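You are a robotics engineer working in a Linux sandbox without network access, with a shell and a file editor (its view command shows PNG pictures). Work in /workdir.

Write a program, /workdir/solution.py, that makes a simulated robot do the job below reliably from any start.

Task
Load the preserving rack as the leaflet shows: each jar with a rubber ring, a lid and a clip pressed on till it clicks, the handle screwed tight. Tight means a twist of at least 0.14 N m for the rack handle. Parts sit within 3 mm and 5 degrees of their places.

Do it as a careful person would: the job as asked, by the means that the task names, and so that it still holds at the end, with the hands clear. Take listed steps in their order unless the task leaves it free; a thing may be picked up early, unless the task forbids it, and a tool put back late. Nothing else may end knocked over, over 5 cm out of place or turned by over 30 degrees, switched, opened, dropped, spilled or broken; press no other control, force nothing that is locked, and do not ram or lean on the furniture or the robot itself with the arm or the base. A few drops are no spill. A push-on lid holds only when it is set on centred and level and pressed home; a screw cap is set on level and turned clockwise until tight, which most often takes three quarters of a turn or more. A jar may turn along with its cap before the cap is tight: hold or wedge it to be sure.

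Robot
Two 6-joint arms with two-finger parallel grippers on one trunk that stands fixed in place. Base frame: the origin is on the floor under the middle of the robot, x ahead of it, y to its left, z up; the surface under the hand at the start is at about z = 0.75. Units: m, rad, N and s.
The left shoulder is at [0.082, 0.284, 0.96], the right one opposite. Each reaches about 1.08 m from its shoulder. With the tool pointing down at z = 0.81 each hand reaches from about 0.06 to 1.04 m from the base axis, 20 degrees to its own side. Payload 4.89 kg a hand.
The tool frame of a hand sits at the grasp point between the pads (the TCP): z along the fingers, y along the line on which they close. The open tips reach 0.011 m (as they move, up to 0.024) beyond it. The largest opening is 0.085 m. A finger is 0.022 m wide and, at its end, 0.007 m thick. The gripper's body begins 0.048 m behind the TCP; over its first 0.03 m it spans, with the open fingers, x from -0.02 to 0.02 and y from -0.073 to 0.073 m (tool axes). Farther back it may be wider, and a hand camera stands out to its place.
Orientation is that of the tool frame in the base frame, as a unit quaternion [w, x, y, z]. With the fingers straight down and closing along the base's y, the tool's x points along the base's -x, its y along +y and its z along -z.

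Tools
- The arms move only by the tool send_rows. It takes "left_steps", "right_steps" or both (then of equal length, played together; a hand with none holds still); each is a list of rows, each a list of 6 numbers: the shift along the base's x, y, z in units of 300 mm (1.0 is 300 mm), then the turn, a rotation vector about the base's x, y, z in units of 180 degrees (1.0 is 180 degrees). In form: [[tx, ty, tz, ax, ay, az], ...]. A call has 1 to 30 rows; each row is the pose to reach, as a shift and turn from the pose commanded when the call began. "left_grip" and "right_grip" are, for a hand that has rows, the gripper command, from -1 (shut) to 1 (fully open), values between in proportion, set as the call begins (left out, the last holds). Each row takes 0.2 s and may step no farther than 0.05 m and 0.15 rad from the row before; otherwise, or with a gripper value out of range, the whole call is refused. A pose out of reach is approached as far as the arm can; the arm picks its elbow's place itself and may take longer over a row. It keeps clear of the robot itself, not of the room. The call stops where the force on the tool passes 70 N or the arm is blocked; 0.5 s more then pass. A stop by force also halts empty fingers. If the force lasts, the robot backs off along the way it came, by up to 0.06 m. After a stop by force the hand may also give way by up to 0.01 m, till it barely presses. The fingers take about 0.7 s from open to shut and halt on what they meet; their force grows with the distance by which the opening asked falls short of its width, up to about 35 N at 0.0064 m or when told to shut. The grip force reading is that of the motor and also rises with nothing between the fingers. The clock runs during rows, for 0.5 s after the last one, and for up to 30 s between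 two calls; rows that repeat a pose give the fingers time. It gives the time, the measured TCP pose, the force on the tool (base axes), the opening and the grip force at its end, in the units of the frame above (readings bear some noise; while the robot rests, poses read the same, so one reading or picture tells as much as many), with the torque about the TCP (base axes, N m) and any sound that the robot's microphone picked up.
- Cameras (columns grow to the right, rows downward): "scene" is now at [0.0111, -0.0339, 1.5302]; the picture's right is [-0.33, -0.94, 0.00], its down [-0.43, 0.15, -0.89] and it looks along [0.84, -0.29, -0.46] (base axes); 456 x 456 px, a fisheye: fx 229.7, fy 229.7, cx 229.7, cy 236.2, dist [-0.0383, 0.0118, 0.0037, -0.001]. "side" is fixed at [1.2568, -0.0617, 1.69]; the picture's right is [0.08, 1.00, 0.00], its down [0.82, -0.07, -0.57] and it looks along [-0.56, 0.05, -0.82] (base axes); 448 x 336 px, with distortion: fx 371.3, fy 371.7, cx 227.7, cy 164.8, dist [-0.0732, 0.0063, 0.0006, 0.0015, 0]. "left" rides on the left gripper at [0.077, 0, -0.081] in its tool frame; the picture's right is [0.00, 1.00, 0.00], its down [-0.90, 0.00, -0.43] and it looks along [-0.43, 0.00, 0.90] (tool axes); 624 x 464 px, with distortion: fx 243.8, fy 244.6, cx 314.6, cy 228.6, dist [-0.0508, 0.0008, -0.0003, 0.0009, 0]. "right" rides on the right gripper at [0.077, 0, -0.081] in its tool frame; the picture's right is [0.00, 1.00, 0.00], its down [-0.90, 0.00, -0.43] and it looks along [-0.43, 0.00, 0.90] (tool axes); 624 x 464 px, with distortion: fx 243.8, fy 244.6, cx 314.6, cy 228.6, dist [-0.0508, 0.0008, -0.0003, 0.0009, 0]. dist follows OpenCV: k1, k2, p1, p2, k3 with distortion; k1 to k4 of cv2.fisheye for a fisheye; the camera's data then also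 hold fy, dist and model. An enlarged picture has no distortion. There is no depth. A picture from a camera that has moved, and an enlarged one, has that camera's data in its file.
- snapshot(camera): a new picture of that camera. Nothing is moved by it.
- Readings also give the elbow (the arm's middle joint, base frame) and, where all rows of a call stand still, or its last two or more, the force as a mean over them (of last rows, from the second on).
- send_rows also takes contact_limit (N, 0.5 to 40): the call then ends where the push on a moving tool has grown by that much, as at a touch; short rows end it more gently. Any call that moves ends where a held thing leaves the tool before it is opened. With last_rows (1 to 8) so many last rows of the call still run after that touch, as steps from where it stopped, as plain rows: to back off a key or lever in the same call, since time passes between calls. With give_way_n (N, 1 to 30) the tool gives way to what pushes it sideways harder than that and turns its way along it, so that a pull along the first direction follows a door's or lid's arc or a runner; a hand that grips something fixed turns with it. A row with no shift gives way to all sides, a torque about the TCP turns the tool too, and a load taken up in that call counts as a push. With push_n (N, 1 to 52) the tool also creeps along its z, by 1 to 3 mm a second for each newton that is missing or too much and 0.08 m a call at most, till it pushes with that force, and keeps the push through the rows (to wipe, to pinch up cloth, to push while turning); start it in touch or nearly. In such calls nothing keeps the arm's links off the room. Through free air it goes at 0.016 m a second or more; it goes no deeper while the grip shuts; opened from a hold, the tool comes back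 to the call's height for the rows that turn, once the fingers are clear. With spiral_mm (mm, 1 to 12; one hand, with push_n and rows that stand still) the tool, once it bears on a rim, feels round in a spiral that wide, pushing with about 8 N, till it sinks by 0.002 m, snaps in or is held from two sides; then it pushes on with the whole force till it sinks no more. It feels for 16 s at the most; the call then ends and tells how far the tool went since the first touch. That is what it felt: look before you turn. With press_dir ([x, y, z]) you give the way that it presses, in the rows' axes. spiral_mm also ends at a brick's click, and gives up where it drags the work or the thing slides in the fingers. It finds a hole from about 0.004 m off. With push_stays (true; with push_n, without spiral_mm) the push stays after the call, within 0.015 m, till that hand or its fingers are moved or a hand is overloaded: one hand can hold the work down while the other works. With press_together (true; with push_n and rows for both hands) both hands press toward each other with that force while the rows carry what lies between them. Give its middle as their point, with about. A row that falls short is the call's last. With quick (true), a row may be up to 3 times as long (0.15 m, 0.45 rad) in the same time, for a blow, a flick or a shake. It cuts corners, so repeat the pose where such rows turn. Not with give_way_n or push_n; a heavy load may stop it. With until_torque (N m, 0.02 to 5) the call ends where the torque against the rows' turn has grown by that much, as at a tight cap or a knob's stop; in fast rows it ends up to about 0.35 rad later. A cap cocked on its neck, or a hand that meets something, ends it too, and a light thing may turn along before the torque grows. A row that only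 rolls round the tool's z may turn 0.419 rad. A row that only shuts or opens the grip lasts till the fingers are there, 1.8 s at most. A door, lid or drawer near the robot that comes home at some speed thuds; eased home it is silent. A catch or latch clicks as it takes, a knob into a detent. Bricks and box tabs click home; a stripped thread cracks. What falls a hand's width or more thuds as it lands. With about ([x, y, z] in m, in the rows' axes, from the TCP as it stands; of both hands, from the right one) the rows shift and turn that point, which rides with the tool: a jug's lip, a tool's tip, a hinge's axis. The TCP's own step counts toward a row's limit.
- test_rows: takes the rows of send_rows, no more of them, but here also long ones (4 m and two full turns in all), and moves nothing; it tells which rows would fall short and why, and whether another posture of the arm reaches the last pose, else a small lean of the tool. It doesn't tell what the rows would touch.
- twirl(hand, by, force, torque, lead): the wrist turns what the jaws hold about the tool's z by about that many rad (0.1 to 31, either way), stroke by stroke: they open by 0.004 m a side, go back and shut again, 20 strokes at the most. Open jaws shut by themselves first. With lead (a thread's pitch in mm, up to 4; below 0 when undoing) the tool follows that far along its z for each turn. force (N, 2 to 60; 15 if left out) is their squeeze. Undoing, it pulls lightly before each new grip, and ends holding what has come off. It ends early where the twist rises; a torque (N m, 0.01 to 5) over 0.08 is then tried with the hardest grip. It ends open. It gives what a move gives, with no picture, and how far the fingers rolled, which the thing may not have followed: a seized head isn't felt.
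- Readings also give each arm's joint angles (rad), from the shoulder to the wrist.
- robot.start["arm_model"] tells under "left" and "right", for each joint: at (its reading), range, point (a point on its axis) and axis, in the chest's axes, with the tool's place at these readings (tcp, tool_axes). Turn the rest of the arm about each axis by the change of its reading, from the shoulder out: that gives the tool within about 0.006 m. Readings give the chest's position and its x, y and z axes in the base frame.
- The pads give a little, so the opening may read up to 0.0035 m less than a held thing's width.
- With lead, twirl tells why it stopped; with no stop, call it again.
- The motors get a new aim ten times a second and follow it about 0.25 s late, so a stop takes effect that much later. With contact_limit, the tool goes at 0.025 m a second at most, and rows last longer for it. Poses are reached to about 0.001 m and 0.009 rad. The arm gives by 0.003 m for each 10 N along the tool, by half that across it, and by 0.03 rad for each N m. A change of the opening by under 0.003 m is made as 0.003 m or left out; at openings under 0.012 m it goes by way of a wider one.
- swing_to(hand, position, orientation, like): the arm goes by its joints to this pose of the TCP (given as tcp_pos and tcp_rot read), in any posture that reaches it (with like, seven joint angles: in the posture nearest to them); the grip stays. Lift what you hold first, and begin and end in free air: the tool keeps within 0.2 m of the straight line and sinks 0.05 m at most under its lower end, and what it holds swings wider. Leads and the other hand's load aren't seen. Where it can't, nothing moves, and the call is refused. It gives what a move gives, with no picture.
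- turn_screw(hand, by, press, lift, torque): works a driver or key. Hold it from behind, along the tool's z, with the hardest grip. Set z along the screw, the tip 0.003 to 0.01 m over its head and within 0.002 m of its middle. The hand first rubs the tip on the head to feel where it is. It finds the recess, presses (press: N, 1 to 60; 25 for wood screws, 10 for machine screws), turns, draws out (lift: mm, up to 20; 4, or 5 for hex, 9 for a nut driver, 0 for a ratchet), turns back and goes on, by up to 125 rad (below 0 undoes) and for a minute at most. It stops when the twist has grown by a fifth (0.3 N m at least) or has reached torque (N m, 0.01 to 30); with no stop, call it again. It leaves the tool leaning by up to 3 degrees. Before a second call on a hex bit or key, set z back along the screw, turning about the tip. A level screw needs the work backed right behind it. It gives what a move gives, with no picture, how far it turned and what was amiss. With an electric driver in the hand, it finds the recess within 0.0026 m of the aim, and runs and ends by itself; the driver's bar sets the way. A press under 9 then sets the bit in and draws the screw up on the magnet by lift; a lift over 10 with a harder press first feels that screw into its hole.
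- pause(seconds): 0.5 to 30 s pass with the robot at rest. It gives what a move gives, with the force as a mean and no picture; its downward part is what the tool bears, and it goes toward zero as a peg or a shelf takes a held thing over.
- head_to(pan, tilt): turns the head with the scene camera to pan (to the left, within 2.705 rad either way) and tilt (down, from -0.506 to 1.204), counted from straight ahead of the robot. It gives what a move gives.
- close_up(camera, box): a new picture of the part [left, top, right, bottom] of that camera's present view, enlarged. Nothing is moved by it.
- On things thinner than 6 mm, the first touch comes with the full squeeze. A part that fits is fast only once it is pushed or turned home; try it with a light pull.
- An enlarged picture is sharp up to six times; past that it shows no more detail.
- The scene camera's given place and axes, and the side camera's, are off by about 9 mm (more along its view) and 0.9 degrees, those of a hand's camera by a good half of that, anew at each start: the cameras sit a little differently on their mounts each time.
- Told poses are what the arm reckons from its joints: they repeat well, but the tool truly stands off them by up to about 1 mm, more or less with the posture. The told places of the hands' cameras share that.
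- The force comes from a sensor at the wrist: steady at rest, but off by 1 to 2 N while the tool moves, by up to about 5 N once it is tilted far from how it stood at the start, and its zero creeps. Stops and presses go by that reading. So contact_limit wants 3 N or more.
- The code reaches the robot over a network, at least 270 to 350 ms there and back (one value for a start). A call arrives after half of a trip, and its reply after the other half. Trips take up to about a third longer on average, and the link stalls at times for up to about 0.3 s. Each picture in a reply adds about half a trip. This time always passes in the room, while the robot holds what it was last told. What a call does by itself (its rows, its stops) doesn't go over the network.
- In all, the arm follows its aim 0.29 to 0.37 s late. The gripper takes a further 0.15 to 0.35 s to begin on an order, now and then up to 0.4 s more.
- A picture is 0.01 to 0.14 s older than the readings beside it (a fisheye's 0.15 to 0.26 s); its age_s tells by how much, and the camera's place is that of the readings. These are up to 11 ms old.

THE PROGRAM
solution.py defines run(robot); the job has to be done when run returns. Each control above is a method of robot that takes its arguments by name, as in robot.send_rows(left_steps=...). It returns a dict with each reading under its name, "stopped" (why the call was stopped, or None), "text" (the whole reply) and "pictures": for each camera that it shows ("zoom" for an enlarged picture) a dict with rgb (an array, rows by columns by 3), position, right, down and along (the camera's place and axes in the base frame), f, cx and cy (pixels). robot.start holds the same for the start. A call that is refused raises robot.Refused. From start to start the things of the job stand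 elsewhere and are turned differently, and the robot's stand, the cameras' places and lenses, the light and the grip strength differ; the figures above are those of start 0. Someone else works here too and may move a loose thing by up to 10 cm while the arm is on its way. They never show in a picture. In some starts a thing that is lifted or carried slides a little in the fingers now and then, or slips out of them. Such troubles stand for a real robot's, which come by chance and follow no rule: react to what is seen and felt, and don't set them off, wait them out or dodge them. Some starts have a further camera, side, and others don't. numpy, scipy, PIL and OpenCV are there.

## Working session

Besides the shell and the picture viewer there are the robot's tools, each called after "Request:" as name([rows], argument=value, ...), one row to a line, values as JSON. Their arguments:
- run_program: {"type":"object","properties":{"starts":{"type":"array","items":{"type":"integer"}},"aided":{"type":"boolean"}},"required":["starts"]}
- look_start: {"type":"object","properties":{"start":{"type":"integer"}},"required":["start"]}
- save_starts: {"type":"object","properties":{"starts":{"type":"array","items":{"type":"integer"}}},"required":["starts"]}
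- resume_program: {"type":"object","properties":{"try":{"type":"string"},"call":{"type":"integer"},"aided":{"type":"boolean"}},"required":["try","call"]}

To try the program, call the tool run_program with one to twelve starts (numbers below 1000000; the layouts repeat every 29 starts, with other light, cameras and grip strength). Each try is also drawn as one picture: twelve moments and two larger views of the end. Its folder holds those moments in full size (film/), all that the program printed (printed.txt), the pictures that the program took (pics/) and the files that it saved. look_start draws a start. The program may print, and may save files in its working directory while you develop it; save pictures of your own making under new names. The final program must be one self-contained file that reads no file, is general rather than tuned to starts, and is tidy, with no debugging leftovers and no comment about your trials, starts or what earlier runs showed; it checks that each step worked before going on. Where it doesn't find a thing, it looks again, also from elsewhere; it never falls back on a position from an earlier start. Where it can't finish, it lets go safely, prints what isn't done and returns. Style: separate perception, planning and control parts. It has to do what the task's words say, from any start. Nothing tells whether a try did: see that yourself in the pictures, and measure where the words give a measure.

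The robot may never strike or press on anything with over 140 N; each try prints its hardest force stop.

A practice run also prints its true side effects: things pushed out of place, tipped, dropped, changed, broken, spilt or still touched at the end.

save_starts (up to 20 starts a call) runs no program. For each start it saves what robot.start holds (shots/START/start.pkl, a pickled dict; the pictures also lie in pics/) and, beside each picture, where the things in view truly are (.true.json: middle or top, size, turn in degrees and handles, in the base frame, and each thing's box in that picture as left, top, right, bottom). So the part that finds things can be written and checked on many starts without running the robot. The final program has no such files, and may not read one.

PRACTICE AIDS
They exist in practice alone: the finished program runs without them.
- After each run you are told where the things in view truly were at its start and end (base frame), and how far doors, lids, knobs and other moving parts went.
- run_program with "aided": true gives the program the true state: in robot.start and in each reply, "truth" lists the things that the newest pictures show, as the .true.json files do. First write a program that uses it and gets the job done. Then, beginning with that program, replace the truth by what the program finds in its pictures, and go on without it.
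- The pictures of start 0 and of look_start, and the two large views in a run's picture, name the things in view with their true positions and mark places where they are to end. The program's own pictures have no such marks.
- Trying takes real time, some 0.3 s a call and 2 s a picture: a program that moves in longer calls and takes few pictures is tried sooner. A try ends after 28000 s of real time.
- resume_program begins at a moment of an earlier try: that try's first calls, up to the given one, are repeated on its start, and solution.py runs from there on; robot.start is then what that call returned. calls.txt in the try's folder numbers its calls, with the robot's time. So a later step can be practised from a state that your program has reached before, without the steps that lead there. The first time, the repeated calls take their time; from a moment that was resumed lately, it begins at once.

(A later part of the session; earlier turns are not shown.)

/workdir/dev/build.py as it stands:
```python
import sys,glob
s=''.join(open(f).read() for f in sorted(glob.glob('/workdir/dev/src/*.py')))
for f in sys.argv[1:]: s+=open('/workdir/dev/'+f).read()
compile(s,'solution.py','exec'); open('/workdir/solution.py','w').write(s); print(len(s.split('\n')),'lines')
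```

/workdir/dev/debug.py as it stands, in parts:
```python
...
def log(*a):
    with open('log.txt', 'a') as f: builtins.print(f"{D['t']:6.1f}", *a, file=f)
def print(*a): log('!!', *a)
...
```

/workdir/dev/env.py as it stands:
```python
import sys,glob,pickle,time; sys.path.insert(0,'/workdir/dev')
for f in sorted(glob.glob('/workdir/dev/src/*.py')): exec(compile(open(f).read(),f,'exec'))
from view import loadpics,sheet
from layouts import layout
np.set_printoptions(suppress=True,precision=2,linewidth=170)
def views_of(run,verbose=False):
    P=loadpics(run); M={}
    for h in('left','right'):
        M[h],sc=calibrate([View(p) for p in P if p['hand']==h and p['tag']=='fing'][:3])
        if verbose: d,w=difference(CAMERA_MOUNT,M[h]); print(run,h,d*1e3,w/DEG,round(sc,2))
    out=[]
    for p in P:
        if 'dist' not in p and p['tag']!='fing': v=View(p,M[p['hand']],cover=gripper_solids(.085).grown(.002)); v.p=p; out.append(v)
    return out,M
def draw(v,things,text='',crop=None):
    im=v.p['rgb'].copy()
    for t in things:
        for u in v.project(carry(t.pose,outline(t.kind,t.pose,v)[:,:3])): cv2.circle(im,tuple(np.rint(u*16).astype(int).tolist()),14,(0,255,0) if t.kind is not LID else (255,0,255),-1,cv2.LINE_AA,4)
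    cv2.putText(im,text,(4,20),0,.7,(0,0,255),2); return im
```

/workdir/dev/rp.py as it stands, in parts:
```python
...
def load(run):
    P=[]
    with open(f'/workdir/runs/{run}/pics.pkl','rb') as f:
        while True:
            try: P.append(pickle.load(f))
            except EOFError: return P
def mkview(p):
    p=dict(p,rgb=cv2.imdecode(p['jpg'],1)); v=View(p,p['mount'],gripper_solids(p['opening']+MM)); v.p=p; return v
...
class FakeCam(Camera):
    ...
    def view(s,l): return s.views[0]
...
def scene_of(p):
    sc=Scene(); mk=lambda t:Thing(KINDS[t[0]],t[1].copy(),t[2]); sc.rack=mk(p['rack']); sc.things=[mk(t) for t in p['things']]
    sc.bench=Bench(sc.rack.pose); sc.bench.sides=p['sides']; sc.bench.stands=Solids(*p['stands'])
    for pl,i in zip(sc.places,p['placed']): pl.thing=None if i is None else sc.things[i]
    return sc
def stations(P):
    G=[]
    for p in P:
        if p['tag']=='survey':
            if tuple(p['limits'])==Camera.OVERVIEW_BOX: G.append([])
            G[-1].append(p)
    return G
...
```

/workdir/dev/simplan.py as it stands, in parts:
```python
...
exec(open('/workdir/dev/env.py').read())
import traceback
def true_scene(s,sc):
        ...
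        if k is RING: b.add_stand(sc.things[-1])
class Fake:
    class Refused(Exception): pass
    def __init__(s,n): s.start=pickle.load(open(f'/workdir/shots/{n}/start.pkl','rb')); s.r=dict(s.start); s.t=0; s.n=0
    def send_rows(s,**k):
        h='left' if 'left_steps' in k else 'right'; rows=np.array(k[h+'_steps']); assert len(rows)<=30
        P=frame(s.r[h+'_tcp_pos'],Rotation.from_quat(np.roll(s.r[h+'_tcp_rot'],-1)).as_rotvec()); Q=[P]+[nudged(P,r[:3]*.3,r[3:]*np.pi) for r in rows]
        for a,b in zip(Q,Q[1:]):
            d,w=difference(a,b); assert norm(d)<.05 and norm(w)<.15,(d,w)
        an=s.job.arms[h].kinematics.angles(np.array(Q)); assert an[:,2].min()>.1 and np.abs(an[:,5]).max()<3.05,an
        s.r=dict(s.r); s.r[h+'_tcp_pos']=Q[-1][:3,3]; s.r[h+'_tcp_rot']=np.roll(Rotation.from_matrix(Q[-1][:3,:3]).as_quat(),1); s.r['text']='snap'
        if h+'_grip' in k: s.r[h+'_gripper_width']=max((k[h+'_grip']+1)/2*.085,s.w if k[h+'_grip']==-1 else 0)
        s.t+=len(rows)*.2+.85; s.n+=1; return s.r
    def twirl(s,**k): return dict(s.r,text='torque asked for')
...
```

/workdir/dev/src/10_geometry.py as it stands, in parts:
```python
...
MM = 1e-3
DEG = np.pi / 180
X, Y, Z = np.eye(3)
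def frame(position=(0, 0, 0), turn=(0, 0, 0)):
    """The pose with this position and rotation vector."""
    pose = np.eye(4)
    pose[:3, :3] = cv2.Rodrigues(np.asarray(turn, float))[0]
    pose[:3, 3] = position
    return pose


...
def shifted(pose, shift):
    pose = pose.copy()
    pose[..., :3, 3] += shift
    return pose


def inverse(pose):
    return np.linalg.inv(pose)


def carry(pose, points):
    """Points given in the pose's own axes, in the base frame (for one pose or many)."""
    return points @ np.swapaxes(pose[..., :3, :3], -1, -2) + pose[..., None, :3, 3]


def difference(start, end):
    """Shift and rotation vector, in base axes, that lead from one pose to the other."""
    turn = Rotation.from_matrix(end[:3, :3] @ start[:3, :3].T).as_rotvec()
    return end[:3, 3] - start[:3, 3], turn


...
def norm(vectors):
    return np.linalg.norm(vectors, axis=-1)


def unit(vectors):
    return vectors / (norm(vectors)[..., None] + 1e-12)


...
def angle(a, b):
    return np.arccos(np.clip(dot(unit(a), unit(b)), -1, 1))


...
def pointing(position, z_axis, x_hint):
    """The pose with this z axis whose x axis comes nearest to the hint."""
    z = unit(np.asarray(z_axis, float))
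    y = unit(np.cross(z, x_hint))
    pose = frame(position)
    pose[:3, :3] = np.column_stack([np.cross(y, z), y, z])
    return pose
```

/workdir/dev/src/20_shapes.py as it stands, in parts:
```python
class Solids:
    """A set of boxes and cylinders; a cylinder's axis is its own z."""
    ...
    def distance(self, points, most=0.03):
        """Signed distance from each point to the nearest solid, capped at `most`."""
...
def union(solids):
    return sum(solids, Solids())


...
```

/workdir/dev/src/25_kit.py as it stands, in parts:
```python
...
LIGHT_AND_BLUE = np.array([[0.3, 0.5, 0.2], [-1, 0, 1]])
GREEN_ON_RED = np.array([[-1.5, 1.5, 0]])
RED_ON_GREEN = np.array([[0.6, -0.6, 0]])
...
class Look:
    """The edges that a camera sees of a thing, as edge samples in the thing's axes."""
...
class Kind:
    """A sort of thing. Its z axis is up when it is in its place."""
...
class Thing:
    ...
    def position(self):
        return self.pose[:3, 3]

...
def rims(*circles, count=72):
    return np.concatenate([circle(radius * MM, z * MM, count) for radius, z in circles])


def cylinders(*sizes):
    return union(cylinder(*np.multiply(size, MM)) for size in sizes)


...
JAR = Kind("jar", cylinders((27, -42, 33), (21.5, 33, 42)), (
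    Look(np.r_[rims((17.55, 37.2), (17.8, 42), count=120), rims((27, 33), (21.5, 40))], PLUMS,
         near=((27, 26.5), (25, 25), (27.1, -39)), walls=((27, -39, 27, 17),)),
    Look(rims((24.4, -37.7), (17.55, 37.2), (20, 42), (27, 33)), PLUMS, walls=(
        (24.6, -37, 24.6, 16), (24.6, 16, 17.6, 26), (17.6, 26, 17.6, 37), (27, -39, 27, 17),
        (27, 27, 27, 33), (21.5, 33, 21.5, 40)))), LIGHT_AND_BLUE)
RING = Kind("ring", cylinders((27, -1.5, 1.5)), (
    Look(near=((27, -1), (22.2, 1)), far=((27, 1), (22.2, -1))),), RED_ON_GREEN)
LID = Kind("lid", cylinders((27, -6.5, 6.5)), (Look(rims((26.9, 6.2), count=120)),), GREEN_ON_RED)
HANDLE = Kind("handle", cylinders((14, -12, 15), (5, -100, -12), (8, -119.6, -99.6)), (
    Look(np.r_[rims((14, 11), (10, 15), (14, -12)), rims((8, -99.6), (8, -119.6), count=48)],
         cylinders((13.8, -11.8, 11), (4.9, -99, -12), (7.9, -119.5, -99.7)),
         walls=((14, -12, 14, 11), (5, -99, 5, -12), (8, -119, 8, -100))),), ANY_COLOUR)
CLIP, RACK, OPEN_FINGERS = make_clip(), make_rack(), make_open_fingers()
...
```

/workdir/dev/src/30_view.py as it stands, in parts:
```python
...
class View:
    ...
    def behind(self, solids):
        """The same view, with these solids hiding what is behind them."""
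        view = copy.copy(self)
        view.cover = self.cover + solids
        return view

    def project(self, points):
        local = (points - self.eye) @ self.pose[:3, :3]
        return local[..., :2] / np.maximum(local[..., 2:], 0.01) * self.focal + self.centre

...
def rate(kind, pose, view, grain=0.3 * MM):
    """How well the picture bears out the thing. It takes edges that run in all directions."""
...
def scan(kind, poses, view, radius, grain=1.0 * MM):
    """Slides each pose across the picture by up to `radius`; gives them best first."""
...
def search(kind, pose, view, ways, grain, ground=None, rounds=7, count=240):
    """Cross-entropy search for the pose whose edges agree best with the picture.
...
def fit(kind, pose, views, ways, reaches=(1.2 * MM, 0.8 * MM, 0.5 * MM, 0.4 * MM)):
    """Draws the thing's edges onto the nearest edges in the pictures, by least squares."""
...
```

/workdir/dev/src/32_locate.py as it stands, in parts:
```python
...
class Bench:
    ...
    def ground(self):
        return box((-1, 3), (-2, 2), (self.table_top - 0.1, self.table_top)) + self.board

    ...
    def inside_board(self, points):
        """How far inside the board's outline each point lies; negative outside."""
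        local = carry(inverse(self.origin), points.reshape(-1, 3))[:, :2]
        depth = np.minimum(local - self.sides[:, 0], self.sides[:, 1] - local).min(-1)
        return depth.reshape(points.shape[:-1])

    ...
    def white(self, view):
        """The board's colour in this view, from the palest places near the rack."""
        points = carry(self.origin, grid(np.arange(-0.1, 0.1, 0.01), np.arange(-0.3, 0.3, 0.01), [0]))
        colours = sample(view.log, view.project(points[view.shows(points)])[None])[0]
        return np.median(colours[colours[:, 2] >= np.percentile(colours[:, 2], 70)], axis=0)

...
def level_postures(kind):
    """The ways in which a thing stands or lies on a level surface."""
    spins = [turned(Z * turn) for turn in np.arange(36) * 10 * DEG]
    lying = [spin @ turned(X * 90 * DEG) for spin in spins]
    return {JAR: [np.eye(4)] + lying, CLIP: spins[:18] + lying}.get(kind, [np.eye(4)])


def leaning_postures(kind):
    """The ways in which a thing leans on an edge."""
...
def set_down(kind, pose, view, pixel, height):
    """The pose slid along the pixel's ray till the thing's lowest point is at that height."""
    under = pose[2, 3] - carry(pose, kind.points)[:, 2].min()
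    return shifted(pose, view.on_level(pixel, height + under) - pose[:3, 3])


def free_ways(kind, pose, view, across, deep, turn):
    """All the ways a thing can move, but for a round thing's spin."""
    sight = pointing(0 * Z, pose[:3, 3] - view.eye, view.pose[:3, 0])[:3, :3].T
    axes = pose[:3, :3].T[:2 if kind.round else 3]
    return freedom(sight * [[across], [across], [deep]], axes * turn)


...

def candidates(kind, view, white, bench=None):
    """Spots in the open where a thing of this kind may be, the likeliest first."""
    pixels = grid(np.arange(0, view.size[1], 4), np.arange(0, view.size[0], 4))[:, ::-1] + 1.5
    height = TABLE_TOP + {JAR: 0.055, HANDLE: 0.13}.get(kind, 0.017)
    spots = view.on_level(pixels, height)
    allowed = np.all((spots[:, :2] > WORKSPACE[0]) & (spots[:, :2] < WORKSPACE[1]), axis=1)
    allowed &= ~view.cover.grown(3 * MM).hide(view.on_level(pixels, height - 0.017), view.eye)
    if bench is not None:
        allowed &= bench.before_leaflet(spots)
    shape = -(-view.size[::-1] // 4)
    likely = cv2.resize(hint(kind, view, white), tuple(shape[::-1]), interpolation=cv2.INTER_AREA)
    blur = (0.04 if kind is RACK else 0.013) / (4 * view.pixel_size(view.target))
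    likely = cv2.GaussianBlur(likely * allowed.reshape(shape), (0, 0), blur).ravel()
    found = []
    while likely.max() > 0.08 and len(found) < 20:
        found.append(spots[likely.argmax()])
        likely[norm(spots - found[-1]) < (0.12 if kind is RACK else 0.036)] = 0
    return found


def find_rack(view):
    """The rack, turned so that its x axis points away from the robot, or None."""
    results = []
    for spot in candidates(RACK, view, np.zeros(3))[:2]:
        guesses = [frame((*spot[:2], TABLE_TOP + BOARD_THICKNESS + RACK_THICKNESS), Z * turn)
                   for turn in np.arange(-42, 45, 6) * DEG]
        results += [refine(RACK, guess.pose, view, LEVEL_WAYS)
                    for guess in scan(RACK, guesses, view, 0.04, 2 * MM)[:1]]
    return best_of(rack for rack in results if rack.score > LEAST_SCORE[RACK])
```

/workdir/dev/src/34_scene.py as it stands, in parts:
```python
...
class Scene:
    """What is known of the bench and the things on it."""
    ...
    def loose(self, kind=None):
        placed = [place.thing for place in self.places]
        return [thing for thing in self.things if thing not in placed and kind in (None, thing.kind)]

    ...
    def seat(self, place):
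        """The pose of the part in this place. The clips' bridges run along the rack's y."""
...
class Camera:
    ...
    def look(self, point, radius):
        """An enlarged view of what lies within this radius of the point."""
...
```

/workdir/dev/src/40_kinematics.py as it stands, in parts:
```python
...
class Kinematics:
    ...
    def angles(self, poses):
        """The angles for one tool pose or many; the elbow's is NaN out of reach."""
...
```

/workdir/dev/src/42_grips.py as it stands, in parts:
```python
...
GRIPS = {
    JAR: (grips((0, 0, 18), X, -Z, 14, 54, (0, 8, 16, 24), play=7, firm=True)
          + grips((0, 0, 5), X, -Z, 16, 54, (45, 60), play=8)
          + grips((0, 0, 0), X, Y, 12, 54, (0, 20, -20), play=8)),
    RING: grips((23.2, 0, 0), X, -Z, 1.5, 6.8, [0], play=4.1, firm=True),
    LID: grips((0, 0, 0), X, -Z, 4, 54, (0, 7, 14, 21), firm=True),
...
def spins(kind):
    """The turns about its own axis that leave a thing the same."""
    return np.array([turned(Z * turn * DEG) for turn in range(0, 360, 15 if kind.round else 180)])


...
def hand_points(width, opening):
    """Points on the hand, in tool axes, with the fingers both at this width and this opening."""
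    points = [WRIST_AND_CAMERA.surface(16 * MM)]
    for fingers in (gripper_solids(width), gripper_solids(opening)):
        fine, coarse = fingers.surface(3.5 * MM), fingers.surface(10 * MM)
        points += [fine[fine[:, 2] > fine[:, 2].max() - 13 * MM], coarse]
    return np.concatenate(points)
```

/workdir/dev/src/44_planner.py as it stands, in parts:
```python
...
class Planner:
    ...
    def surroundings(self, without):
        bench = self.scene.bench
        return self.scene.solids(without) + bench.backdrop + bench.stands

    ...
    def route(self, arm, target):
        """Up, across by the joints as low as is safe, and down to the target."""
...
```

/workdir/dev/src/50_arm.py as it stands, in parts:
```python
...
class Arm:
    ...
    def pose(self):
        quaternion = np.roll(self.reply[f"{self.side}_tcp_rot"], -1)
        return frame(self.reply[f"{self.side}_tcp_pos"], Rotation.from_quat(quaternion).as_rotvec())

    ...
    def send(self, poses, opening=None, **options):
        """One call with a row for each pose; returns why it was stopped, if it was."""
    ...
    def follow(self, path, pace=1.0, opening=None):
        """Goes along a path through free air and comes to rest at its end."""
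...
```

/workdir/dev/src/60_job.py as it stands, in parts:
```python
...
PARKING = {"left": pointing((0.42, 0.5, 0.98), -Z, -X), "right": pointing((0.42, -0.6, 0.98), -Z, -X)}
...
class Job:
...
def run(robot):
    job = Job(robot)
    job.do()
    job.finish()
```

View /workdir/dev/a.png

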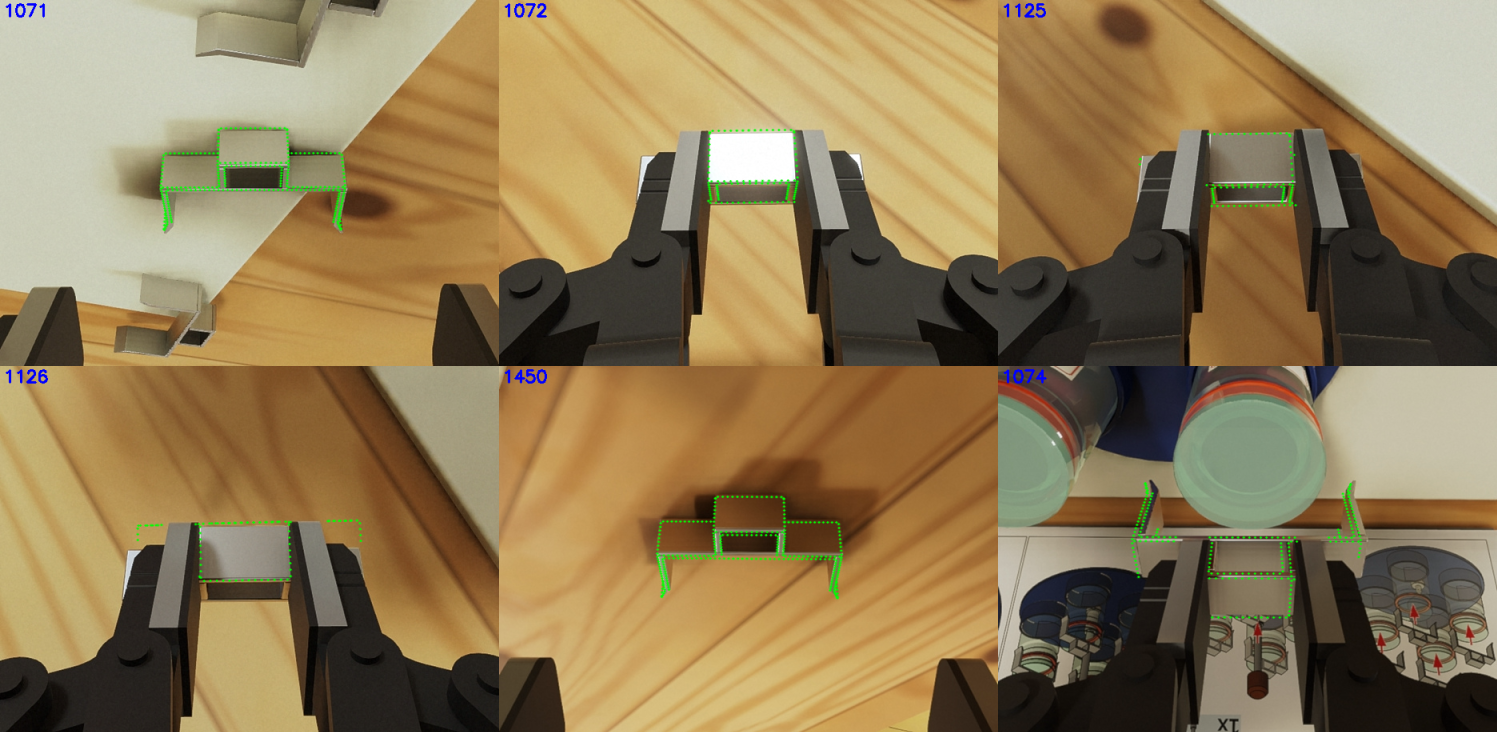

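```bash
cd /workdir/dev; cat > x_handle.py <<'E'
def DEV(job):
    arm=job.arms['right']; left=job.arms['left']
    left.follow(job.planner.route(left,PARKING['left']))
    def e(T,lever=0.133):
        d,w=difference(T,arm.pose); return f"{d*1e3} r{w*1e3} tip{(carry(arm.pose,lever*Z[None])[0]-carry(T,lever*Z[None])[0])*1e3}"
    T=pointing((0.675,-0.08,0.96),-Z,-X)
    arm.follow(job.planner.route(arm,T),opening=0.042); log('arrive',e(T))
    for k in range(3): arm.send([T]*2); log('fix',e(T))
    for k in range(2): arm.send([arm.pose]*2); log('stay',e(T))
    T=pointing((0.675,-0.08,0.8955),-Z,-X)
    arm.follow([T],0.3); log('down',e(T))
    for k in range(2): arm.send([T]*2); log('fix',e(T))
    arm.send([arm.pose]*5,0); arm.send([arm.pose]*2); log('held',e(T),arm.opening)
    G=arm.pose; tip=inverse(G)@frame((0.675,-0.08,0.762))
    arm.follow([shifted(T,.04*Z)],.3); H=pointing((0.83,-0.08,0.9245),-Z,-X); arm.follow([shifted(H,.012*Z),H],.6); log('over',e(H))
    sock=lambda:((arm.pose@tip)[:3,3]-(0.83,-0.08,0.767))*1e3
    def probe(dx,dy):
        A=shifted(H,np.array([dx,dy,0])*MM)
        arm.send([A]*2); arm.send([A]*2); a=sock()
        arm.send([shifted(A,-k*MM*Z) for k in(2,4,6,8,10,12,14)],contact_limit=4); log('probe',dx,dy,'above',a,'->',sock(),arm.force)
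    def up(): arm.send([shifted(arm.pose,(H[2,3]-arm.pose[2,3])*Z)]*2)
    for dx,dy in((0,0),(1,0),(-1,0),(0,1),(0,-1),(2,0),(-2,0),(0,2),(0,-2),(0,0)):
        probe(dx,dy); up()
    for dx,dy in((2.5,0),(0,-2.5),(-2,2)):
        probe(dx,dy)
        arm.send([arm.pose]*3,push_n=8,spiral_mm=4); log('spiral',sock(),arm.force,[l for l in arm.reply['text'].split('\n') if 'left' not in l[:6] and 'right' not in l[:6] and 'chest' not in l])
        arm.send([arm.pose]*2); log('stay',sock(),arm.force)
        up(); log('up',sock(),arm.force)
    job.D=arm.camera.look(np.array([.83,-.08,.8]),.06)
E
python3 build.py debug.py x_handle.py
```

```text
1729 lines
```

Request:
run_program(starts=[3])

```text
start 3: the program ran to its end; ended at 157 s after 73 calls; force stops 0; side effects: bt handle is still touched; picture: runs/014_start3/film.png
truly, at the start (base frame, m): plum jar middle [0.579, 0.038, 0.792], turned -101.0 degrees; rubber ring middle [0.675, -0.25, 0.77], turned -90.0 degrees; glass lid middle [0.636, -0.354, 0.768], turned 156.0 degrees; plum jar middle [0.755, 0.085, 0.804], turned -90.0 degrees; rubber ring middle [0.755, -0.25, 0.77], turned -90.0 degrees; glass lid middle [0.75, -0.365, 0.768], turned 82.0 degrees; plum jar middle [0.835, 0.085, 0.804], turned -90.0 degrees; rubber ring middle [0.835, -0.25, 0.77], turned -90.0 degrees; glass lid middle [0.868, -0.351, 0.768], turned -4.0 degrees; plum jar middle [0.932, 0.13, 0.804], turned -56.0 degrees; rubber ring middle [0.915, -0.25, 0.77], turned -90.0 degrees; glass lid middle [0.953, -0.425, 0.764], turned -115.0 degrees; spring clip middle [0.663, -0.14, 0.769], turned -152.0 degrees; spring clip middle [0.827, 0.234, 0.769], turned -67.0 degrees; spring clip middle [0.737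, 0.209, 0.769], turned -169.0 degrees; spring clip middle [0.948, 0.242, 0.769], turned -177.0 degrees
truly, at the end (base frame, m): plum jar middle [0.579, 0.038, 0.792], turned -101.0 degrees; rubber ring middle [0.675, -0.25, 0.77], turned -90.0 degrees; glass lid middle [0.636, -0.354, 0.768], turned 156.0 degrees; plum jar middle [0.755, 0.085, 0.804], turned -90.0 degrees; rubber ring middle [0.755, -0.25, 0.77], turned -90.0 degrees; glass lid middle [0.75, -0.365, 0.768], turned 82.0 degrees; plum jar middle [0.835, 0.085, 0.804], turned -90.0 degrees; rubber ring middle [0.835, -0.25, 0.77], turned -90.0 degrees; glass lid middle [0.868, -0.351, 0.768], turned -4.0 degrees; plum jar middle [0.932, 0.13, 0.804], turned -56.0 degrees; rubber ring middle [0.915, -0.25, 0.77], turned -90.0 degrees; glass lid middle [0.954, -0.426, 0.764], turned -115.0 degrees; spring clip middle [0.663, -0.14, 0.769], turned -152.0 degrees; spring clip middle [0.827, 0.235, 0.769], turned -67.0 degrees; spring clip middle [0.737, 0.209, 0.769], turned -169.0 degrees; spring clip middle [0.948, 0.242, 0.769], turned -177.0 degrees
missing ['jar 1', 'jar 2', 'jar 3', 'jar 4', 'ring 1', 'ring 2', 'ring 3', 'ring 4', 'lid 1', 'lid 2', 'lid 3', 'lid 4', 'clip 1', 'clip 2', 'clip 3', 'clip 4', 'handle'] cpu 1
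```

```bash
cd /workdir/runs/014_start3; grep -v '^ *[0-9.]*     #' log.txt | cut -c1-420
```

```text
   5.0 arrive [ 0.2  0.4 -0.1] r[-2. -0. -0.] tip[ 0.2  0.1 -0.1]
   6.5 fix [0.2 0.2 0. ] r[ 0. -0.  0.] tip[ 0.2  0.2 -0. ]
   8.0 fix [-0.2 -0.6  0. ] r[ 0. -0.  0.] tip[-0.2 -0.6 -0. ]
   9.4 fix [ 0.1  0.4 -0.1] r[ 0. -0.  0.] tip[ 0.1  0.4 -0.1]
  10.9 stay [ 0.1  0.4 -0.1] r[ 0. -0.  0.] tip[ 0.1  0.4 -0.1]
  12.4 stay [ 0.2  0.4 -0.1] r[ 0. -0.  0.] tip[ 0.2  0.4 -0.1]
  14.9 down [-0.1  0.1  0.3] r[ 0. -0.  0.] tip[-0.1  0.1  0.3]
  16.4 fix [0.  0.1 0.4] r[ 0. -0.  0.] tip[0.  0.1 0.4]
  18.0 fix [-0.1  0.  -0.6] r[ 0. -0.  0.] tip[-0.1  0.  -0.6]
  22.0 held [-0.1  0.1 -0.5] r[ 0. -0.  0.] tip[-0.1  0.1 -0.5] 0.0282
  26.8 over [0.  0.3 0. ] r[ 0. -0.  0.] tip[ 0.   0.3 -0. ]
  32.4 probe 0 0 above [ 0.   0.2 24.7] -> [ 0.  -0.6 12. ] [-0.2  0.2  0.2]
  39.0 probe 1 0 above [ 1.4 -0.3 24.4] -> [ 0.4  0.2 18.6] [0.1 0.4 0.5]
  45.9 probe -1 0 above [-0.9 -0.3 24.2] -> [-0.7 -0.7 11.9] [-0.6 -1.4 -0.2]
  52.5 probe 0 1 above [ 0.1  0.7 24.2] -> [ 0.   0.8 19. ] [-0.5  0.3  1. ]
  59.4 probe 0 -1 above [-0.1 -1.  23.6] -> [ 0.4 -0.9 11.8] [-0.8  0.4  2. ]
  65.8 probe 2 0 above [ 2.2  0.2 24.5] -> [ 2.1  0.3 18.7] [-0.1  0.6  0.6]
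  72.3 probe -2 0 above [-1.7 -0.5 24.8] -> [-1.8  0.5 18.9] [0.1 0.4 0.7]
  78.7 probe 0 2 above [ 0.3  1.7 24.7] -> [-0.4  2.1 18.7] [-0.5  0.3  0.3]
  85.1 probe 0 -2 above [ 0.1 -1.6 24.3] -> [ 0.3 -2.9 18.8] [-0.6 -0.1  1. ]
  92.4 probe 0 0 above [-0.2  0.9 24.1] -> [ 0.1 -0.7 11.8] [-0.9 -0.7  0.5]
  99.0 probe 2.5 0 above [ 2.8  0.4 24.8] -> [ 2.4 -0.5 18.7] [-0.7  0.2  0.7]
 110.0 spiral [-2.1  0.9 10.9] [-0.1  0.   0.7] ['time: 110.0', 'the right tool went since the first touch: [-0.0045, 0.0017, -0.0077]', 'head pan, tilt: [-0.426, 0.986]', 'stopped in row 3 (right hand): it sank and bears again, or is held from two sides; the commanded pose is now the measured one']
 111.5 stay [-2.3  1.  10.9] [-1.  -0.1 -0.7]
 113.0 up [-2.7 -0.3 24.5] [-0.3  0.3 -0.7]
 118.1 probe 0 -2.5 above [-0.2 -3.5 24.5] -> [-0.1 -3.5 18. ] [-0.3  0.7  0.6]
 135.7 spiral [ 0.3 -3.1 17.3] [ 1.4 -0.9  7.7] ['time: 135.7', 'the right tool went since the first touch: [-0.0005, -0.0004, -0.0006]', 'head pan, tilt: [-0.426, 0.986]']
 137.2 stay [-0.1 -3.  17.3] [ 1.  -1.3  7.8]
 138.7 up [-2.6 -1.7 19. ] [-0.3  0.5 -0.7]
 144.0 probe -2 2 above [-0.9  1.9 24.5] -> [-2.6  2.1 17.3] [0.2 0.5 0.8]
 153.0 spiral [-1.7 -1.2 10. ] [-0.4  0.5  2.2] ['time: 153.0', 'the right tool went since the first touch: [0.0013, -0.0039, -0.0073]', 'head pan, tilt: [-0.426, 0.986]', 'stopped in row 3 (right hand): it sank and bears again, or is held from two sides; the commanded pose is now the measured one']
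 154.4 stay [-1.7 -1.2 10. ] [0.  0.2 0.9]
 155.9 up [-1.  -0.6 24.8] [-0.1  0.2 -0.2]
```

```bash
cd /workdir/dev; export OMP_NUM_THREADS=1; cat > /tmp/a.py <<'E'
exec(open('/workdir/dev/rp.py').read())
P=load('013_start3'); S=[]
for p in P:
    if p['tag'] in('again','held','seated'):
        sc=scene_of(p); t=sc.places[p['subject']] if p['tag']=='seated' else sc.things[p['subject']]
        if t.kind is LID:
            pose=sc.seat(t) if p['tag']=='seated' else t.pose
            T=min([u for u in p['truth'] if 'lid' in u['name']],key=lambda u:norm(u['centre']-pose[:3,3]))
            if T['tilt']==0: S.append((p['tag'],mkview(p),frame(T['centre']),p['hand']))
print(len(S))
for r,zn,zf in((27,2.5,6.5),(27,1.5,6.5),(27,3.2,6.5),(27.2,2.5,6.5)):
    LID.looks=(Look(near=((r,zn),),far=((r,zf),)),); out={}
    for tag,v,T,h in S:
        w=free_ways(LID,T,v,2*MM,4*MM,5*DEG); q=fit(LID,search(LID,T,v,w*.5,.5*MM),[v],w)
        toward=unit((v.eye-T[:3,3])*(1,1,0)); d=(q[:3,3]-T[:3,3])*1e3
        out.setdefault(tag+h[0],[]).append([d@toward,d[2],q[:3,2]@toward/DEG,rate(LID,q,v)])
    print(r,zn,zf)
    for k,a in out.items(): print('   ',k,len(a),np.mean(a,0),np.std(a,0))
E
python3 /tmp/a.py
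```

```text
45
27 2.5 6.5
    againr 6 [ 0.57 -0.24 -1.05  0.82] [0.7  0.58 2.1  0.07]
    heldr 4 [ 0.81 -0.36  1.23  0.62] [0.38 0.36 0.69 0.06]
    seatedr 5 [0.73 0.38 0.82 0.63] [0.31 0.49 0.55 0.1 ]
    againl 7 [-1.3   0.27 -2.25  0.9 ] [0.66 0.27 1.43 0.01]
    heldl 23 [-1.94 -0.18 -1.83  0.65] [0.94 0.7  1.07 0.07]
27 1.5 6.5
    againr 6 [ 0.31 -0.44 -1.73  0.82] [0.71 0.64 2.07 0.06]
    heldr 4 [ 0.51 -0.34  0.42  0.62] [0.37 0.36 0.68 0.07]
    seatedr 5 [0.53 0.1  0.42 0.64] [0.34 0.51 0.63 0.1 ]
    againl 7 [-1.53  0.1  -3.01  0.89] [0.64 0.31 1.43 0.01]
    heldl 23 [-1.91 -0.41 -0.88  0.64] [1.51 0.74 3.27 0.07]
27 3.2 6.5
    againr 6 [ 0.72 -0.15 -0.5   0.82] [0.71 0.58 2.12 0.07]
    heldr 4 [ 0.95 -0.43  1.85  0.62] [0.36 0.34 0.61 0.06]
    seatedr 5 [ 0.82 -0.41  0.2   0.64] [0.33 2.13 1.72 0.1 ]
    againl 7 [-1.17  0.36 -1.71  0.9 ] [0.65 0.26 1.47 0.01]
    heldl 23 [-1.51  0.05 -1.31  0.65] [0.98 0.69 1.23 0.06]
27.2 2.5 6.5
    againr 6 [-0.03 -1.45 -1.04  0.82] [0.65 0.61 2.1  0.07]
    heldr 4 [ 0.21 -1.03  1.31  0.62] [0.35 0.36 0.65 0.06]
    seatedr 5 [ 0.1  -1.29  1.75  0.63] [0.44 0.44 2.34 0.1 ]
    againl 7 [-1.88 -1.04 -2.24  0.9 ] [0.63 0.29 1.46 0.01]
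    heldl 23 [-2.32 -0.83 -1.45  0.65] [1.15 0.68 2.18 0.07]
```

```bash
cd /workdir/dev; export OMP_NUM_THREADS=1
python3 - <<'E'
import re
s=open('src/25_kit.py').read()
s=s.replace('''LID = Kind("lid", cylinders((27, -6.5, 6.5)), (Look(rims((26.9, 6.2), count=120)),), GREEN_ON_RED)''','''LID = Kind("lid", cylinders((27, -6.5, 6.5)), (
    Look(near=((27, 2.5),), far=((27, 6.5),)),), HUE)''')
s=s.replace("GREEN_ON_RED = np.array([[-1.5, 1.5, 0]])","HUE = np.array([[-1.5, 1.5, 0], [0, -0.7, 0.7]])")
open('src/25_kit.py','w').write(s)
E
sed -i 's/^for r,zn,zf in.*/for r,zn,zf in((27,2.5,6.5),):/' /tmp/a.py; python3 /tmp/a.py
cat > /tmp/b.py <<'E'
exec(open('/workdir/dev/rp.py').read())
src=open('/workdir/dev/src/32_locate.py').read()
exec(src[src.index('def candidates'):src.index('def find_rack')].replace('found.append(spots[likely.argmax()])','found.append(spots[likely.argmax()]); ST.append(likely.max())'))
for run in('013_start3','012_start2','012_start4','012_start11','012_start23'):
    N=int(run.split('start')[1]); sc=Scene(); true=Scene()
    exec(open('/workdir/dev/simplan.py').read().split('import traceback')[1].split('class Fake')[0]); true_scene(N,true)
    print(run)
    for g in stations(load(run))[:3]:
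        v=mkview(g[0]); white=true.bench.white(v); zone=g[0]['subject']; o=''
        for k in(JAR,HANDLE,RING,LID,CLIP):
            order=[JAR,HANDLE,RING,LID,CLIP]; known=union(t.solids for t in [true.rack]+[t for t in true.things if order.index(t.kind)<order.index(k)])+(true.bench.stands if k is CLIP else Solids())
            ST=[]; C=candidates(k,v.behind(known),white,true.bench); seen=[]; l=[]
            for c,s in zip(C,ST):
                if not zone[0]<c[1]<zone[1]: continue
                t=min([t for t in true.things if t.kind is k],key=lambda t:norm((t.position-c)[:2])); d=norm((t.position-c)[:2])
                if d<.045 and t in seen: continue
                if d<.032: seen.append(t)
                l.append(('*' if d<.032 else '')+f'{s*100:.0f}')
            miss=[t for t in true.things if t.kind is k and zone[0]+.02<t.position[1]<zone[1]-.02 and t not in seen]
            o+=f" | {k.name[0].upper()} "+' '.join(l)+' MISS'*len(miss)
        print('  ',o)
E
python3 /tmp/b.py
```

```text
45
27 2.5 6.5
    againr 6 [ 0.63 -0.09 -1.13  0.85] [0.7  0.62 2.16 0.04]
    heldr 4 [ 0.85 -0.31  1.17  0.65] [0.38 0.37 0.67 0.07]
    seatedr 5 [ 0.93  0.88 -0.09  0.85] [0.34 0.53 0.39 0.01]
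    againl 7 [-1.29  0.3  -2.21  0.91] [0.65 0.25 1.5  0.01]
    heldl 23 [-1.5  -0.01 -1.02  0.66] [1.3  0.73 2.27 0.05]
013_start3
    | J *94 24 19 15 *15 13 12 10 10 9 | H *61 23 20 20 20 12 11 11 9 9 | R *23 *20 *20 *20 | L  | C *74 52 49 42 39 36 33 33 32
    | J  | H 48 30 29 25 25 25 24 24 24 23 22 21 21 20 18 18 18 17 12 | R 29 *23 *22 *22 *21 11 | L *94 *93 *93 *82 | C 71 68 65 64 63 56 56 46 43 40 36 35 35 34 34 34 32 32 31
    | J *95 *94 *93 *74 32 20 9 8 | H  | R  | L  | C *83 *82 68 *66 63 59 52 48 43 40 39 38 38
012_start2
    | J *97 *97 *82 29 20 17 15 11 11 | H *55 20 20 19 17 12 11 8 8 | R *20 *20 | L *82 | C *85 59 47 46 41 39 38 37 37 36 34 34 33 32
    | J 12 | H 44 30 29 24 23 23 22 20 20 20 18 18 17 17 8 8 | R *24 *23 *23 *22 20 18 | L *92 *88 *78 | C 71 66 61 60 54 51 49 46 45 44 42 40 38 37 36 36 36 34
    | J *94 61 *31 28 *25 17 14 9 | H  | R  | L 10 | C *94 89 *83 *77 65 64 58 55 54 51 50 45 41
012_start4
    | J *92 76 71 61 *51 38 *20 20 19 18 | H *62 20 19 18 18 12 12 10 | R *20 *19 *18 *18 | L *85 | C 67 60 58 53 49 47 46 45 42 40 39 39 38 38
    | J 70 10 | H 75 54 43 39 37 34 33 30 29 28 26 24 23 23 22 21 21 20 19 18 | R 40 29 *25 *23 *22 *22 21 20 | L *94 *92 *85 | C 75 72 71 66 64 64 53 48 48 48 47 44 44 41 41 39 38 37
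    | J *96 *95 *93 *88 73 72 45 41 17 | H  | R  | L  | C *92 *84 82 *74 *61 55 54 53 51 48 47 44 43 42
012_start11
    | J *87 74 67 62 *41 24 20 *20 20 19 17 | H *57 21 19 19 19 13 9 8 8 | R *21 *19 *19 *19 | L  | C 82 *75 67 59 59 58 57 54 52 49 45 44 44 43 43
    | J 70 | H 77 55 45 37 36 35 29 29 29 25 25 24 23 22 21 20 20 18 17 13 | R 46 29 *24 *23 *22 20 *17 13 10 | L *93 *93 *84 *84 | C 71 70 60 55 54 51 47 46 45 43 42 41 40 40 39 37 37 37
    | J *97 *96 *94 74 73 23 23 22 19 17 | H 21 13 | R  | L  | C *89 *69 68 *67 54 50 49 49 44 40 39
012_start23
    | J 28 22 18 18 18 18 14 14 13 11 10 | H *66 24 23 22 22 14 14 12 12 10 8 | R *24 *23 *22 *22 8 | L *29 *13 | C *77 54 53 50 49 46 45 42 40 39 37 37 37
    | J 12 | H 49 45 40 38 33 30 26 25 24 20 19 16 16 15 13 | R 40 38 26 23 16 15 14 | L *96 *89 *87 | C 71 55 55 54 52 51 51 50 48 47 45 45 44 44 43 42 41 41 40
    | J *97 *95 *93 *86 61 32 31 18 17 | H  | R  | L  | C *89 *81 *79 72 *68 56 56 52 48 47 43 40 40 40 38
```

```bash
cd /workdir/dev; export OMP_NUM_THREADS=1
cat > /tmp/b.py <<'E'
exec(open('/workdir/dev/rp.py').read())
exec(open('/workdir/dev/simplan.py').read().split('import traceback')[1].split('class Fake')[0])
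def glance(kind,view,spot,bench):
    pixel=view.project(spot); h=bench.board_top if bench.inside_board(spot)>0 else bench.table_top
    G=scan(kind,[set_down(kind,p,view,pixel,h) for p in level_postures(kind)+leaning_postures(kind)[::3]],view,.028)
    return max([rate(kind,g.pose,view,1*MM) for g in G[:5]],default=0)
for run in('013_start3','012_start2','012_start4','012_start11','012_start23'):
    N=int(run.split('start')[1]); sc=Scene(); true=Scene(); true_scene(N,true)
    print(run); t0=time.time()
    for g in stations(load(run))[:3]:
        v=mkview(g[0]); white=true.bench.white(v); zone=g[0]['subject']; o=''
        for k in(JAR,HANDLE,RING,LID,CLIP):
            order=[JAR,HANDLE,RING,LID,CLIP]; known=union(t.solids for t in [true.rack]+[t for t in true.things if order.index(t.kind)<order.index(k)])+(true.bench.stands if k is CLIP else Solids())
            C=candidates(k,v.behind(known),white,true.bench); seen=[]; l=[]
            for c in C:
                if not zone[0]<c[1]<zone[1]: continue
                t=min([t for t in true.things if t.kind is k],key=lambda t:norm((t.position-c)[:2])); d=norm((t.position-c)[:2])
                if d<.055 and t in seen: continue
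                if d<.032: seen.append(t)
                l.append((glance(k,v.behind(known),c,true.bench),d<.032))
            o+=f" | {k.name[0].upper()} "+' '.join(('*' if t else '')+f'{s*100:.0f}' for s,t in sorted(l)[::-1] if t or s>.17)
        print('  ',o)
    print(round(time.time()-t0))
E
python3 /tmp/b.py
```

```text
013_start3
    | J *77 *58 43 38 36 33 33 31 29 | H *61 17 | R *83 *83 *82 *82 | L  | C *42 28 22 22 18
    | J  | H 31 30 30 30 27 27 27 25 | R *89 *86 *80 *79 30 | L *88 *85 *84 *82 | C 35 26 24 24 24 22 22 20 20 19 18 18
    | J *78 *69 *67 *57 27 18 18 | H  | R  | L  | C *46 *38 *35 21 20 19 18
15
012_start2
    | J *68 *65 *64 54 52 29 22 | H *44 19 19 | R *80 *77 | L *96 | C *50 30 21 18 17
    | J 64 | H 47 46 44 38 33 31 30 27 | R *90 *87 *83 *83 | L *89 *87 *87 | C 25 22 20 20 20 20 20 18
    | J *73 *55 32 28 25 *23 22 | H  | R  | L  | C *54 *33 27 25 25 *24 21 17
17
012_start4
    | J *58 *46 41 *40 37 36 33 24 24 24 | H *55 | R *84 *83 *82 *82 | L *83 | C 22 20 19 18 18 18
    | J 23 20 | H 31 30 28 26 25 23 20 19 | R *89 *87 *83 *78 | L *88 *87 *80 | C 37 27 27 26 25 21 21 20 18 17 17
    | J *69 *65 *52 50 *44 32 21 | H  | R  | L  | C *49 *42 42 *39 *37 31 22 20
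17
012_start11
    | J *72 *65 *58 40 39 36 33 32 29 28 26 | H *62 19 18 18 | R *83 *83 *82 *81 | L  | C *46 27 22 20 20 18 17
    | J 22 | H 35 32 30 29 26 23 22 20 | R *89 *88 *84 *51 | L *88 *87 *86 *81 | C 25 24 23 21 20 19 19
    | J *70 *65 *53 42 26 25 22 18 | H  | R  | L  | C *41 *34 *33 26 23 22 21 20 17
17
012_start23
    | J 42 40 38 38 37 36 35 34 25 22 | H *78 19 18 | R *84 *84 *83 *82 | L *91 *81 | C *40
    | J  | H 31 21 | R  | L *86 *83 *79 | C 31 28 27 26 25 24 24 24 23 19 18 17
    | J *79 *67 *65 *49 25 25 25 22 20 | H  | R  | L  | C *54 *52 *52 *42 31 31 26 24 21 21 19 18
16
```

```bash
cd /workdir/dev; export OMP_NUM_THREADS=1
cat > /tmp/b.py <<'E'
exec(open('/workdir/dev/simplan.py').read().split("if __name__")[0])
lo=[];hi=[];le=[]
for N in range(29):
    sc=Scene(); true_scene(N,sc)
    for t in sc.things:
        if t.kind in(RING,HANDLE): continue
        P=carry(t.pose,t.kind.points); foot=P[:,2].min(); d=sc.bench.inside_board(t.position)*1e3
        if 3*DEG<t.tilt<87*DEG or t.tilt>93*DEG: le.append(round(d))
        elif foot>.757: hi.append((round(d),N,t.kind.name))
        else: lo.append((round(sc.bench.inside_board(P).max()*1e3),N,t.kind.name))
print(sorted(hi)[:6],sorted(lo)[-6:],sorted(le))
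for N,k in((21,LID),(24,CLIP)):
    sc=Scene(); true_scene(N,sc); print(N,sc.rack.position,[(t.position,round(t.tilt/DEG),t.pose[:3,2]) for t in sc.things if t.kind is k])
E
python3 /tmp/b.py
python3 - <<'E'
import numpy as np
rng=np.random.default_rng(0)
g=np.stack(np.meshgrid(*[np.arange(-4,4.1,.2)]*2),-1).reshape(-1,2); n=lambda v:np.linalg.norm(v,axis=-1)
for a,w,s in((.75,.9,1.2),(.6,1.0,1.2),(.6,1.0,1.8),(.5,1.1,1.8),(.8,.8,1.8),(.5,.9,1.8)):
    o=[]
    for sig in(.7,1.4):
        R=[]
        for k in range(400):
            h=rng.normal(0,sig,2); b=1/(1+(n(g)/s)**2)**2
            for i in range(80):
                p=g[b.argmax()]+rng.normal(0,.45,2)
                if n(p-h)<.68: break
                b=b*(1-a*np.exp(-(n(g-p)/w)**2))
            R.append(i+1)
        o.append((np.mean(R).round(1),np.percentile(R,[90,98])))
    print(a,w,s,o)
E
```

```text
[(-8, 26, 'clip'), (-6, 2, 'clip'), (-5, 10, 'clip'), (-5, 11, 'clip'), (-5, 15, 'clip'), (-4, 12, 'clip')] [(23, 1, 'clip'), (27, 27, 'clip'), (28, 0, 'clip'), (31, 24, 'clip'), (33, 6, 'clip'), (35, 2, 'clip')] [-25, -22, -17, -17, -15, -14, -14, -14, -13, -12, -12, -11, -11, -11, -11, -10, -10, -10, -9, -9, -8, -8, -8, -7, -7, -7, -6, -5, -5, -5, -5, -5, -4, -4, -2, -1, 3]
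21 [ 0.88 -0.08  0.77] [(array([ 0.71, -0.15,  0.77]), 0, array([0., 0., 1.])), (array([ 0.93, -0.41,  0.77]), 0, array([0., 0., 1.])), (array([ 0.84, -0.34,  0.77]), 0, array([0., 0., 1.])), (array([ 1.01, -0.39,  0.77]), 25, array([0.42, 0.  , 0.91]))]
24 [ 0.88 -0.13  0.77] [(array([ 0.64, -0.21,  0.76]), 90, array([1.  , 0.07, 0.  ])), (array([0.82, 0.17, 0.77]), 90, array([ 0.94, -0.34,  0.  ])), (array([1.01, 0.18, 0.77]), 90, array([ 0.39, -0.92,  0.  ])), (array([0.9 , 0.19, 0.77]), 90, array([-0.88,  0.47,  0.  ]))]
0.75 0.9 1.2 [(np.float64(4.8), array([11.  , 19.02])), (np.float64(15.7), array([39.  , 66.04]))]
0.6 1.0 1.2 [(np.float64(4.2), array([10.  , 16.04])), (np.float64(15.8), array([42., 80.]))]
0.6 1.0 1.8 [(np.float64(5.2), array([11., 32.])), (np.float64(17.7), array([45.  , 73.12]))]
0.5 1.1 1.8 [(np.float64(5.3), array([12.1, 28. ])), (np.float64(17.5), array([48.1, 80. ]))]
0.8 0.8 1.8 [(np.float64(4.5), array([10.  , 19.04])), (np.float64(15.4), array([38., 70.]))]
0.5 0.9 1.8 [(np.float64(4.3), array([ 9.1, 18. ])), (np.float64(17.5), array([43.1, 80. ]))]
```

```bash
cd /workdir/dev; export OMP_NUM_THREADS=1
cat > /tmp/b.py <<'E'
exec(open('/workdir/dev/simplan.py').read().split("if __name__")[0])
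N=24; f=Fake(N); job=Job(f); sc=job.scene; true_scene(N,sc); t=max(sc.loose(CLIP),key=lambda t:t.position[0]); print(t.pose)
sc.things=[u for u in sc.things if u.kind in(HANDLE,) or u is t]
arm=job.arms['left']; pl=job.planner
for i,g in enumerate(GRIPS[CLIP]):
    for T in t.pose@spins(CLIP)@g.pose:
        if angle(T[:3,2],-Z)<62*DEG:
            a=arm.kinematics.angles(np.array([T,T@frame(-.02*Z)])); H=carry(T,hand_points(g.width,g.opening))
            print(i,tz:=np.round(T[:3,2],2),a[:,2],a[0,5].round(2),(sc.bench.ground.distance(H).min()*1e3).round(1),(pl.surroundings([t]).distance(H).min()*1e3).round(1))
E
python3 /tmp/b.py
```

```text
[[ 0.86  0.31  0.39  1.01]
 [ 0.37  0.13 -0.92  0.18]
 [-0.34  0.94  0.    0.77]
 [ 0.    0.    0.    1.  ]]
10 [-0.5   0.56 -0.66] [nan nan] -2.24 3.6 -49.5
11 [-0.5   0.56 -0.66] [nan nan] 0.91 3.6 -49.8
12 [-0.47  0.34 -0.81] [nan nan] -2.14 3.6 -44.5
13 [-0.47  0.34 -0.81] [nan nan] 1.0 3.6 -31.8
14 [-0.41  0.11 -0.91] [nan nan] -2.08 3.6 -32.2
15 [-0.41  0.11 -0.91] [nan nan] 1.06 3.6 -6.5
16 [-0.31 -0.13 -0.94] [nan nan] -2.03 3.6 -16.5
17 [-0.31 -0.13 -0.94] [nan nan] 1.11 3.6 19.4
18 [-0.16 -0.44 -0.88] [nan nan] -2.0 3.6 20.1
19 [-0.16 -0.44 -0.88] [nan nan] 1.14 3.6 30.0
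20 [-0.5   0.56 -0.66] [nan nan] -2.22 -0.9 -45.8
21 [-0.5   0.56 -0.66] [nan nan] 0.92 -0.9 -47.4
22 [-0.47  0.34 -0.81] [nan nan] -2.13 -0.9 -35.8
23 [-0.47  0.34 -0.81] [nan nan] 1.01 -0.9 -18.2
24 [-0.31 -0.13 -0.94] [nan nan] -2.01 -0.9 -0.5
25 [-0.31 -0.13 -0.94] [nan nan] 1.13 -0.9 30.0
26 [-0.12 -0.51 -0.85] [nan nan] -1.98 -0.9 30.0
27 [-0.12 -0.51 -0.85] [nan nan] 1.16 -0.9 30.0
28 [-0.31 -0.13 -0.94] [nan nan] 2.69 -1.2 8.8
29 [-0.31 -0.13 -0.94] [nan nan] -0.45 -1.2 9.9
30 [-0. -0. -1.] [nan nan] 2.62 3.2 13.4
31 [-0. -0. -1.] [nan nan] -0.52 3.2 13.4
32 [-0.59 -0.25 -0.77] [nan nan] 2.79 0.8 -17.9
33 [-0.59 -0.25 -0.77] [nan nan] -0.35 0.8 -17.8
34 [ 0.24  0.1  -0.97] [nan nan] 2.6 3.1 30.0
35 [ 0.24  0.1  -0.97] [nan nan] -0.54 3.1 30.0
36 [-0.75 -0.32 -0.57] [nan nan] 2.89 -1.6 -49.8
37 [-0.75 -0.32 -0.57] [nan nan] -0.26 1.9 -50.4
```

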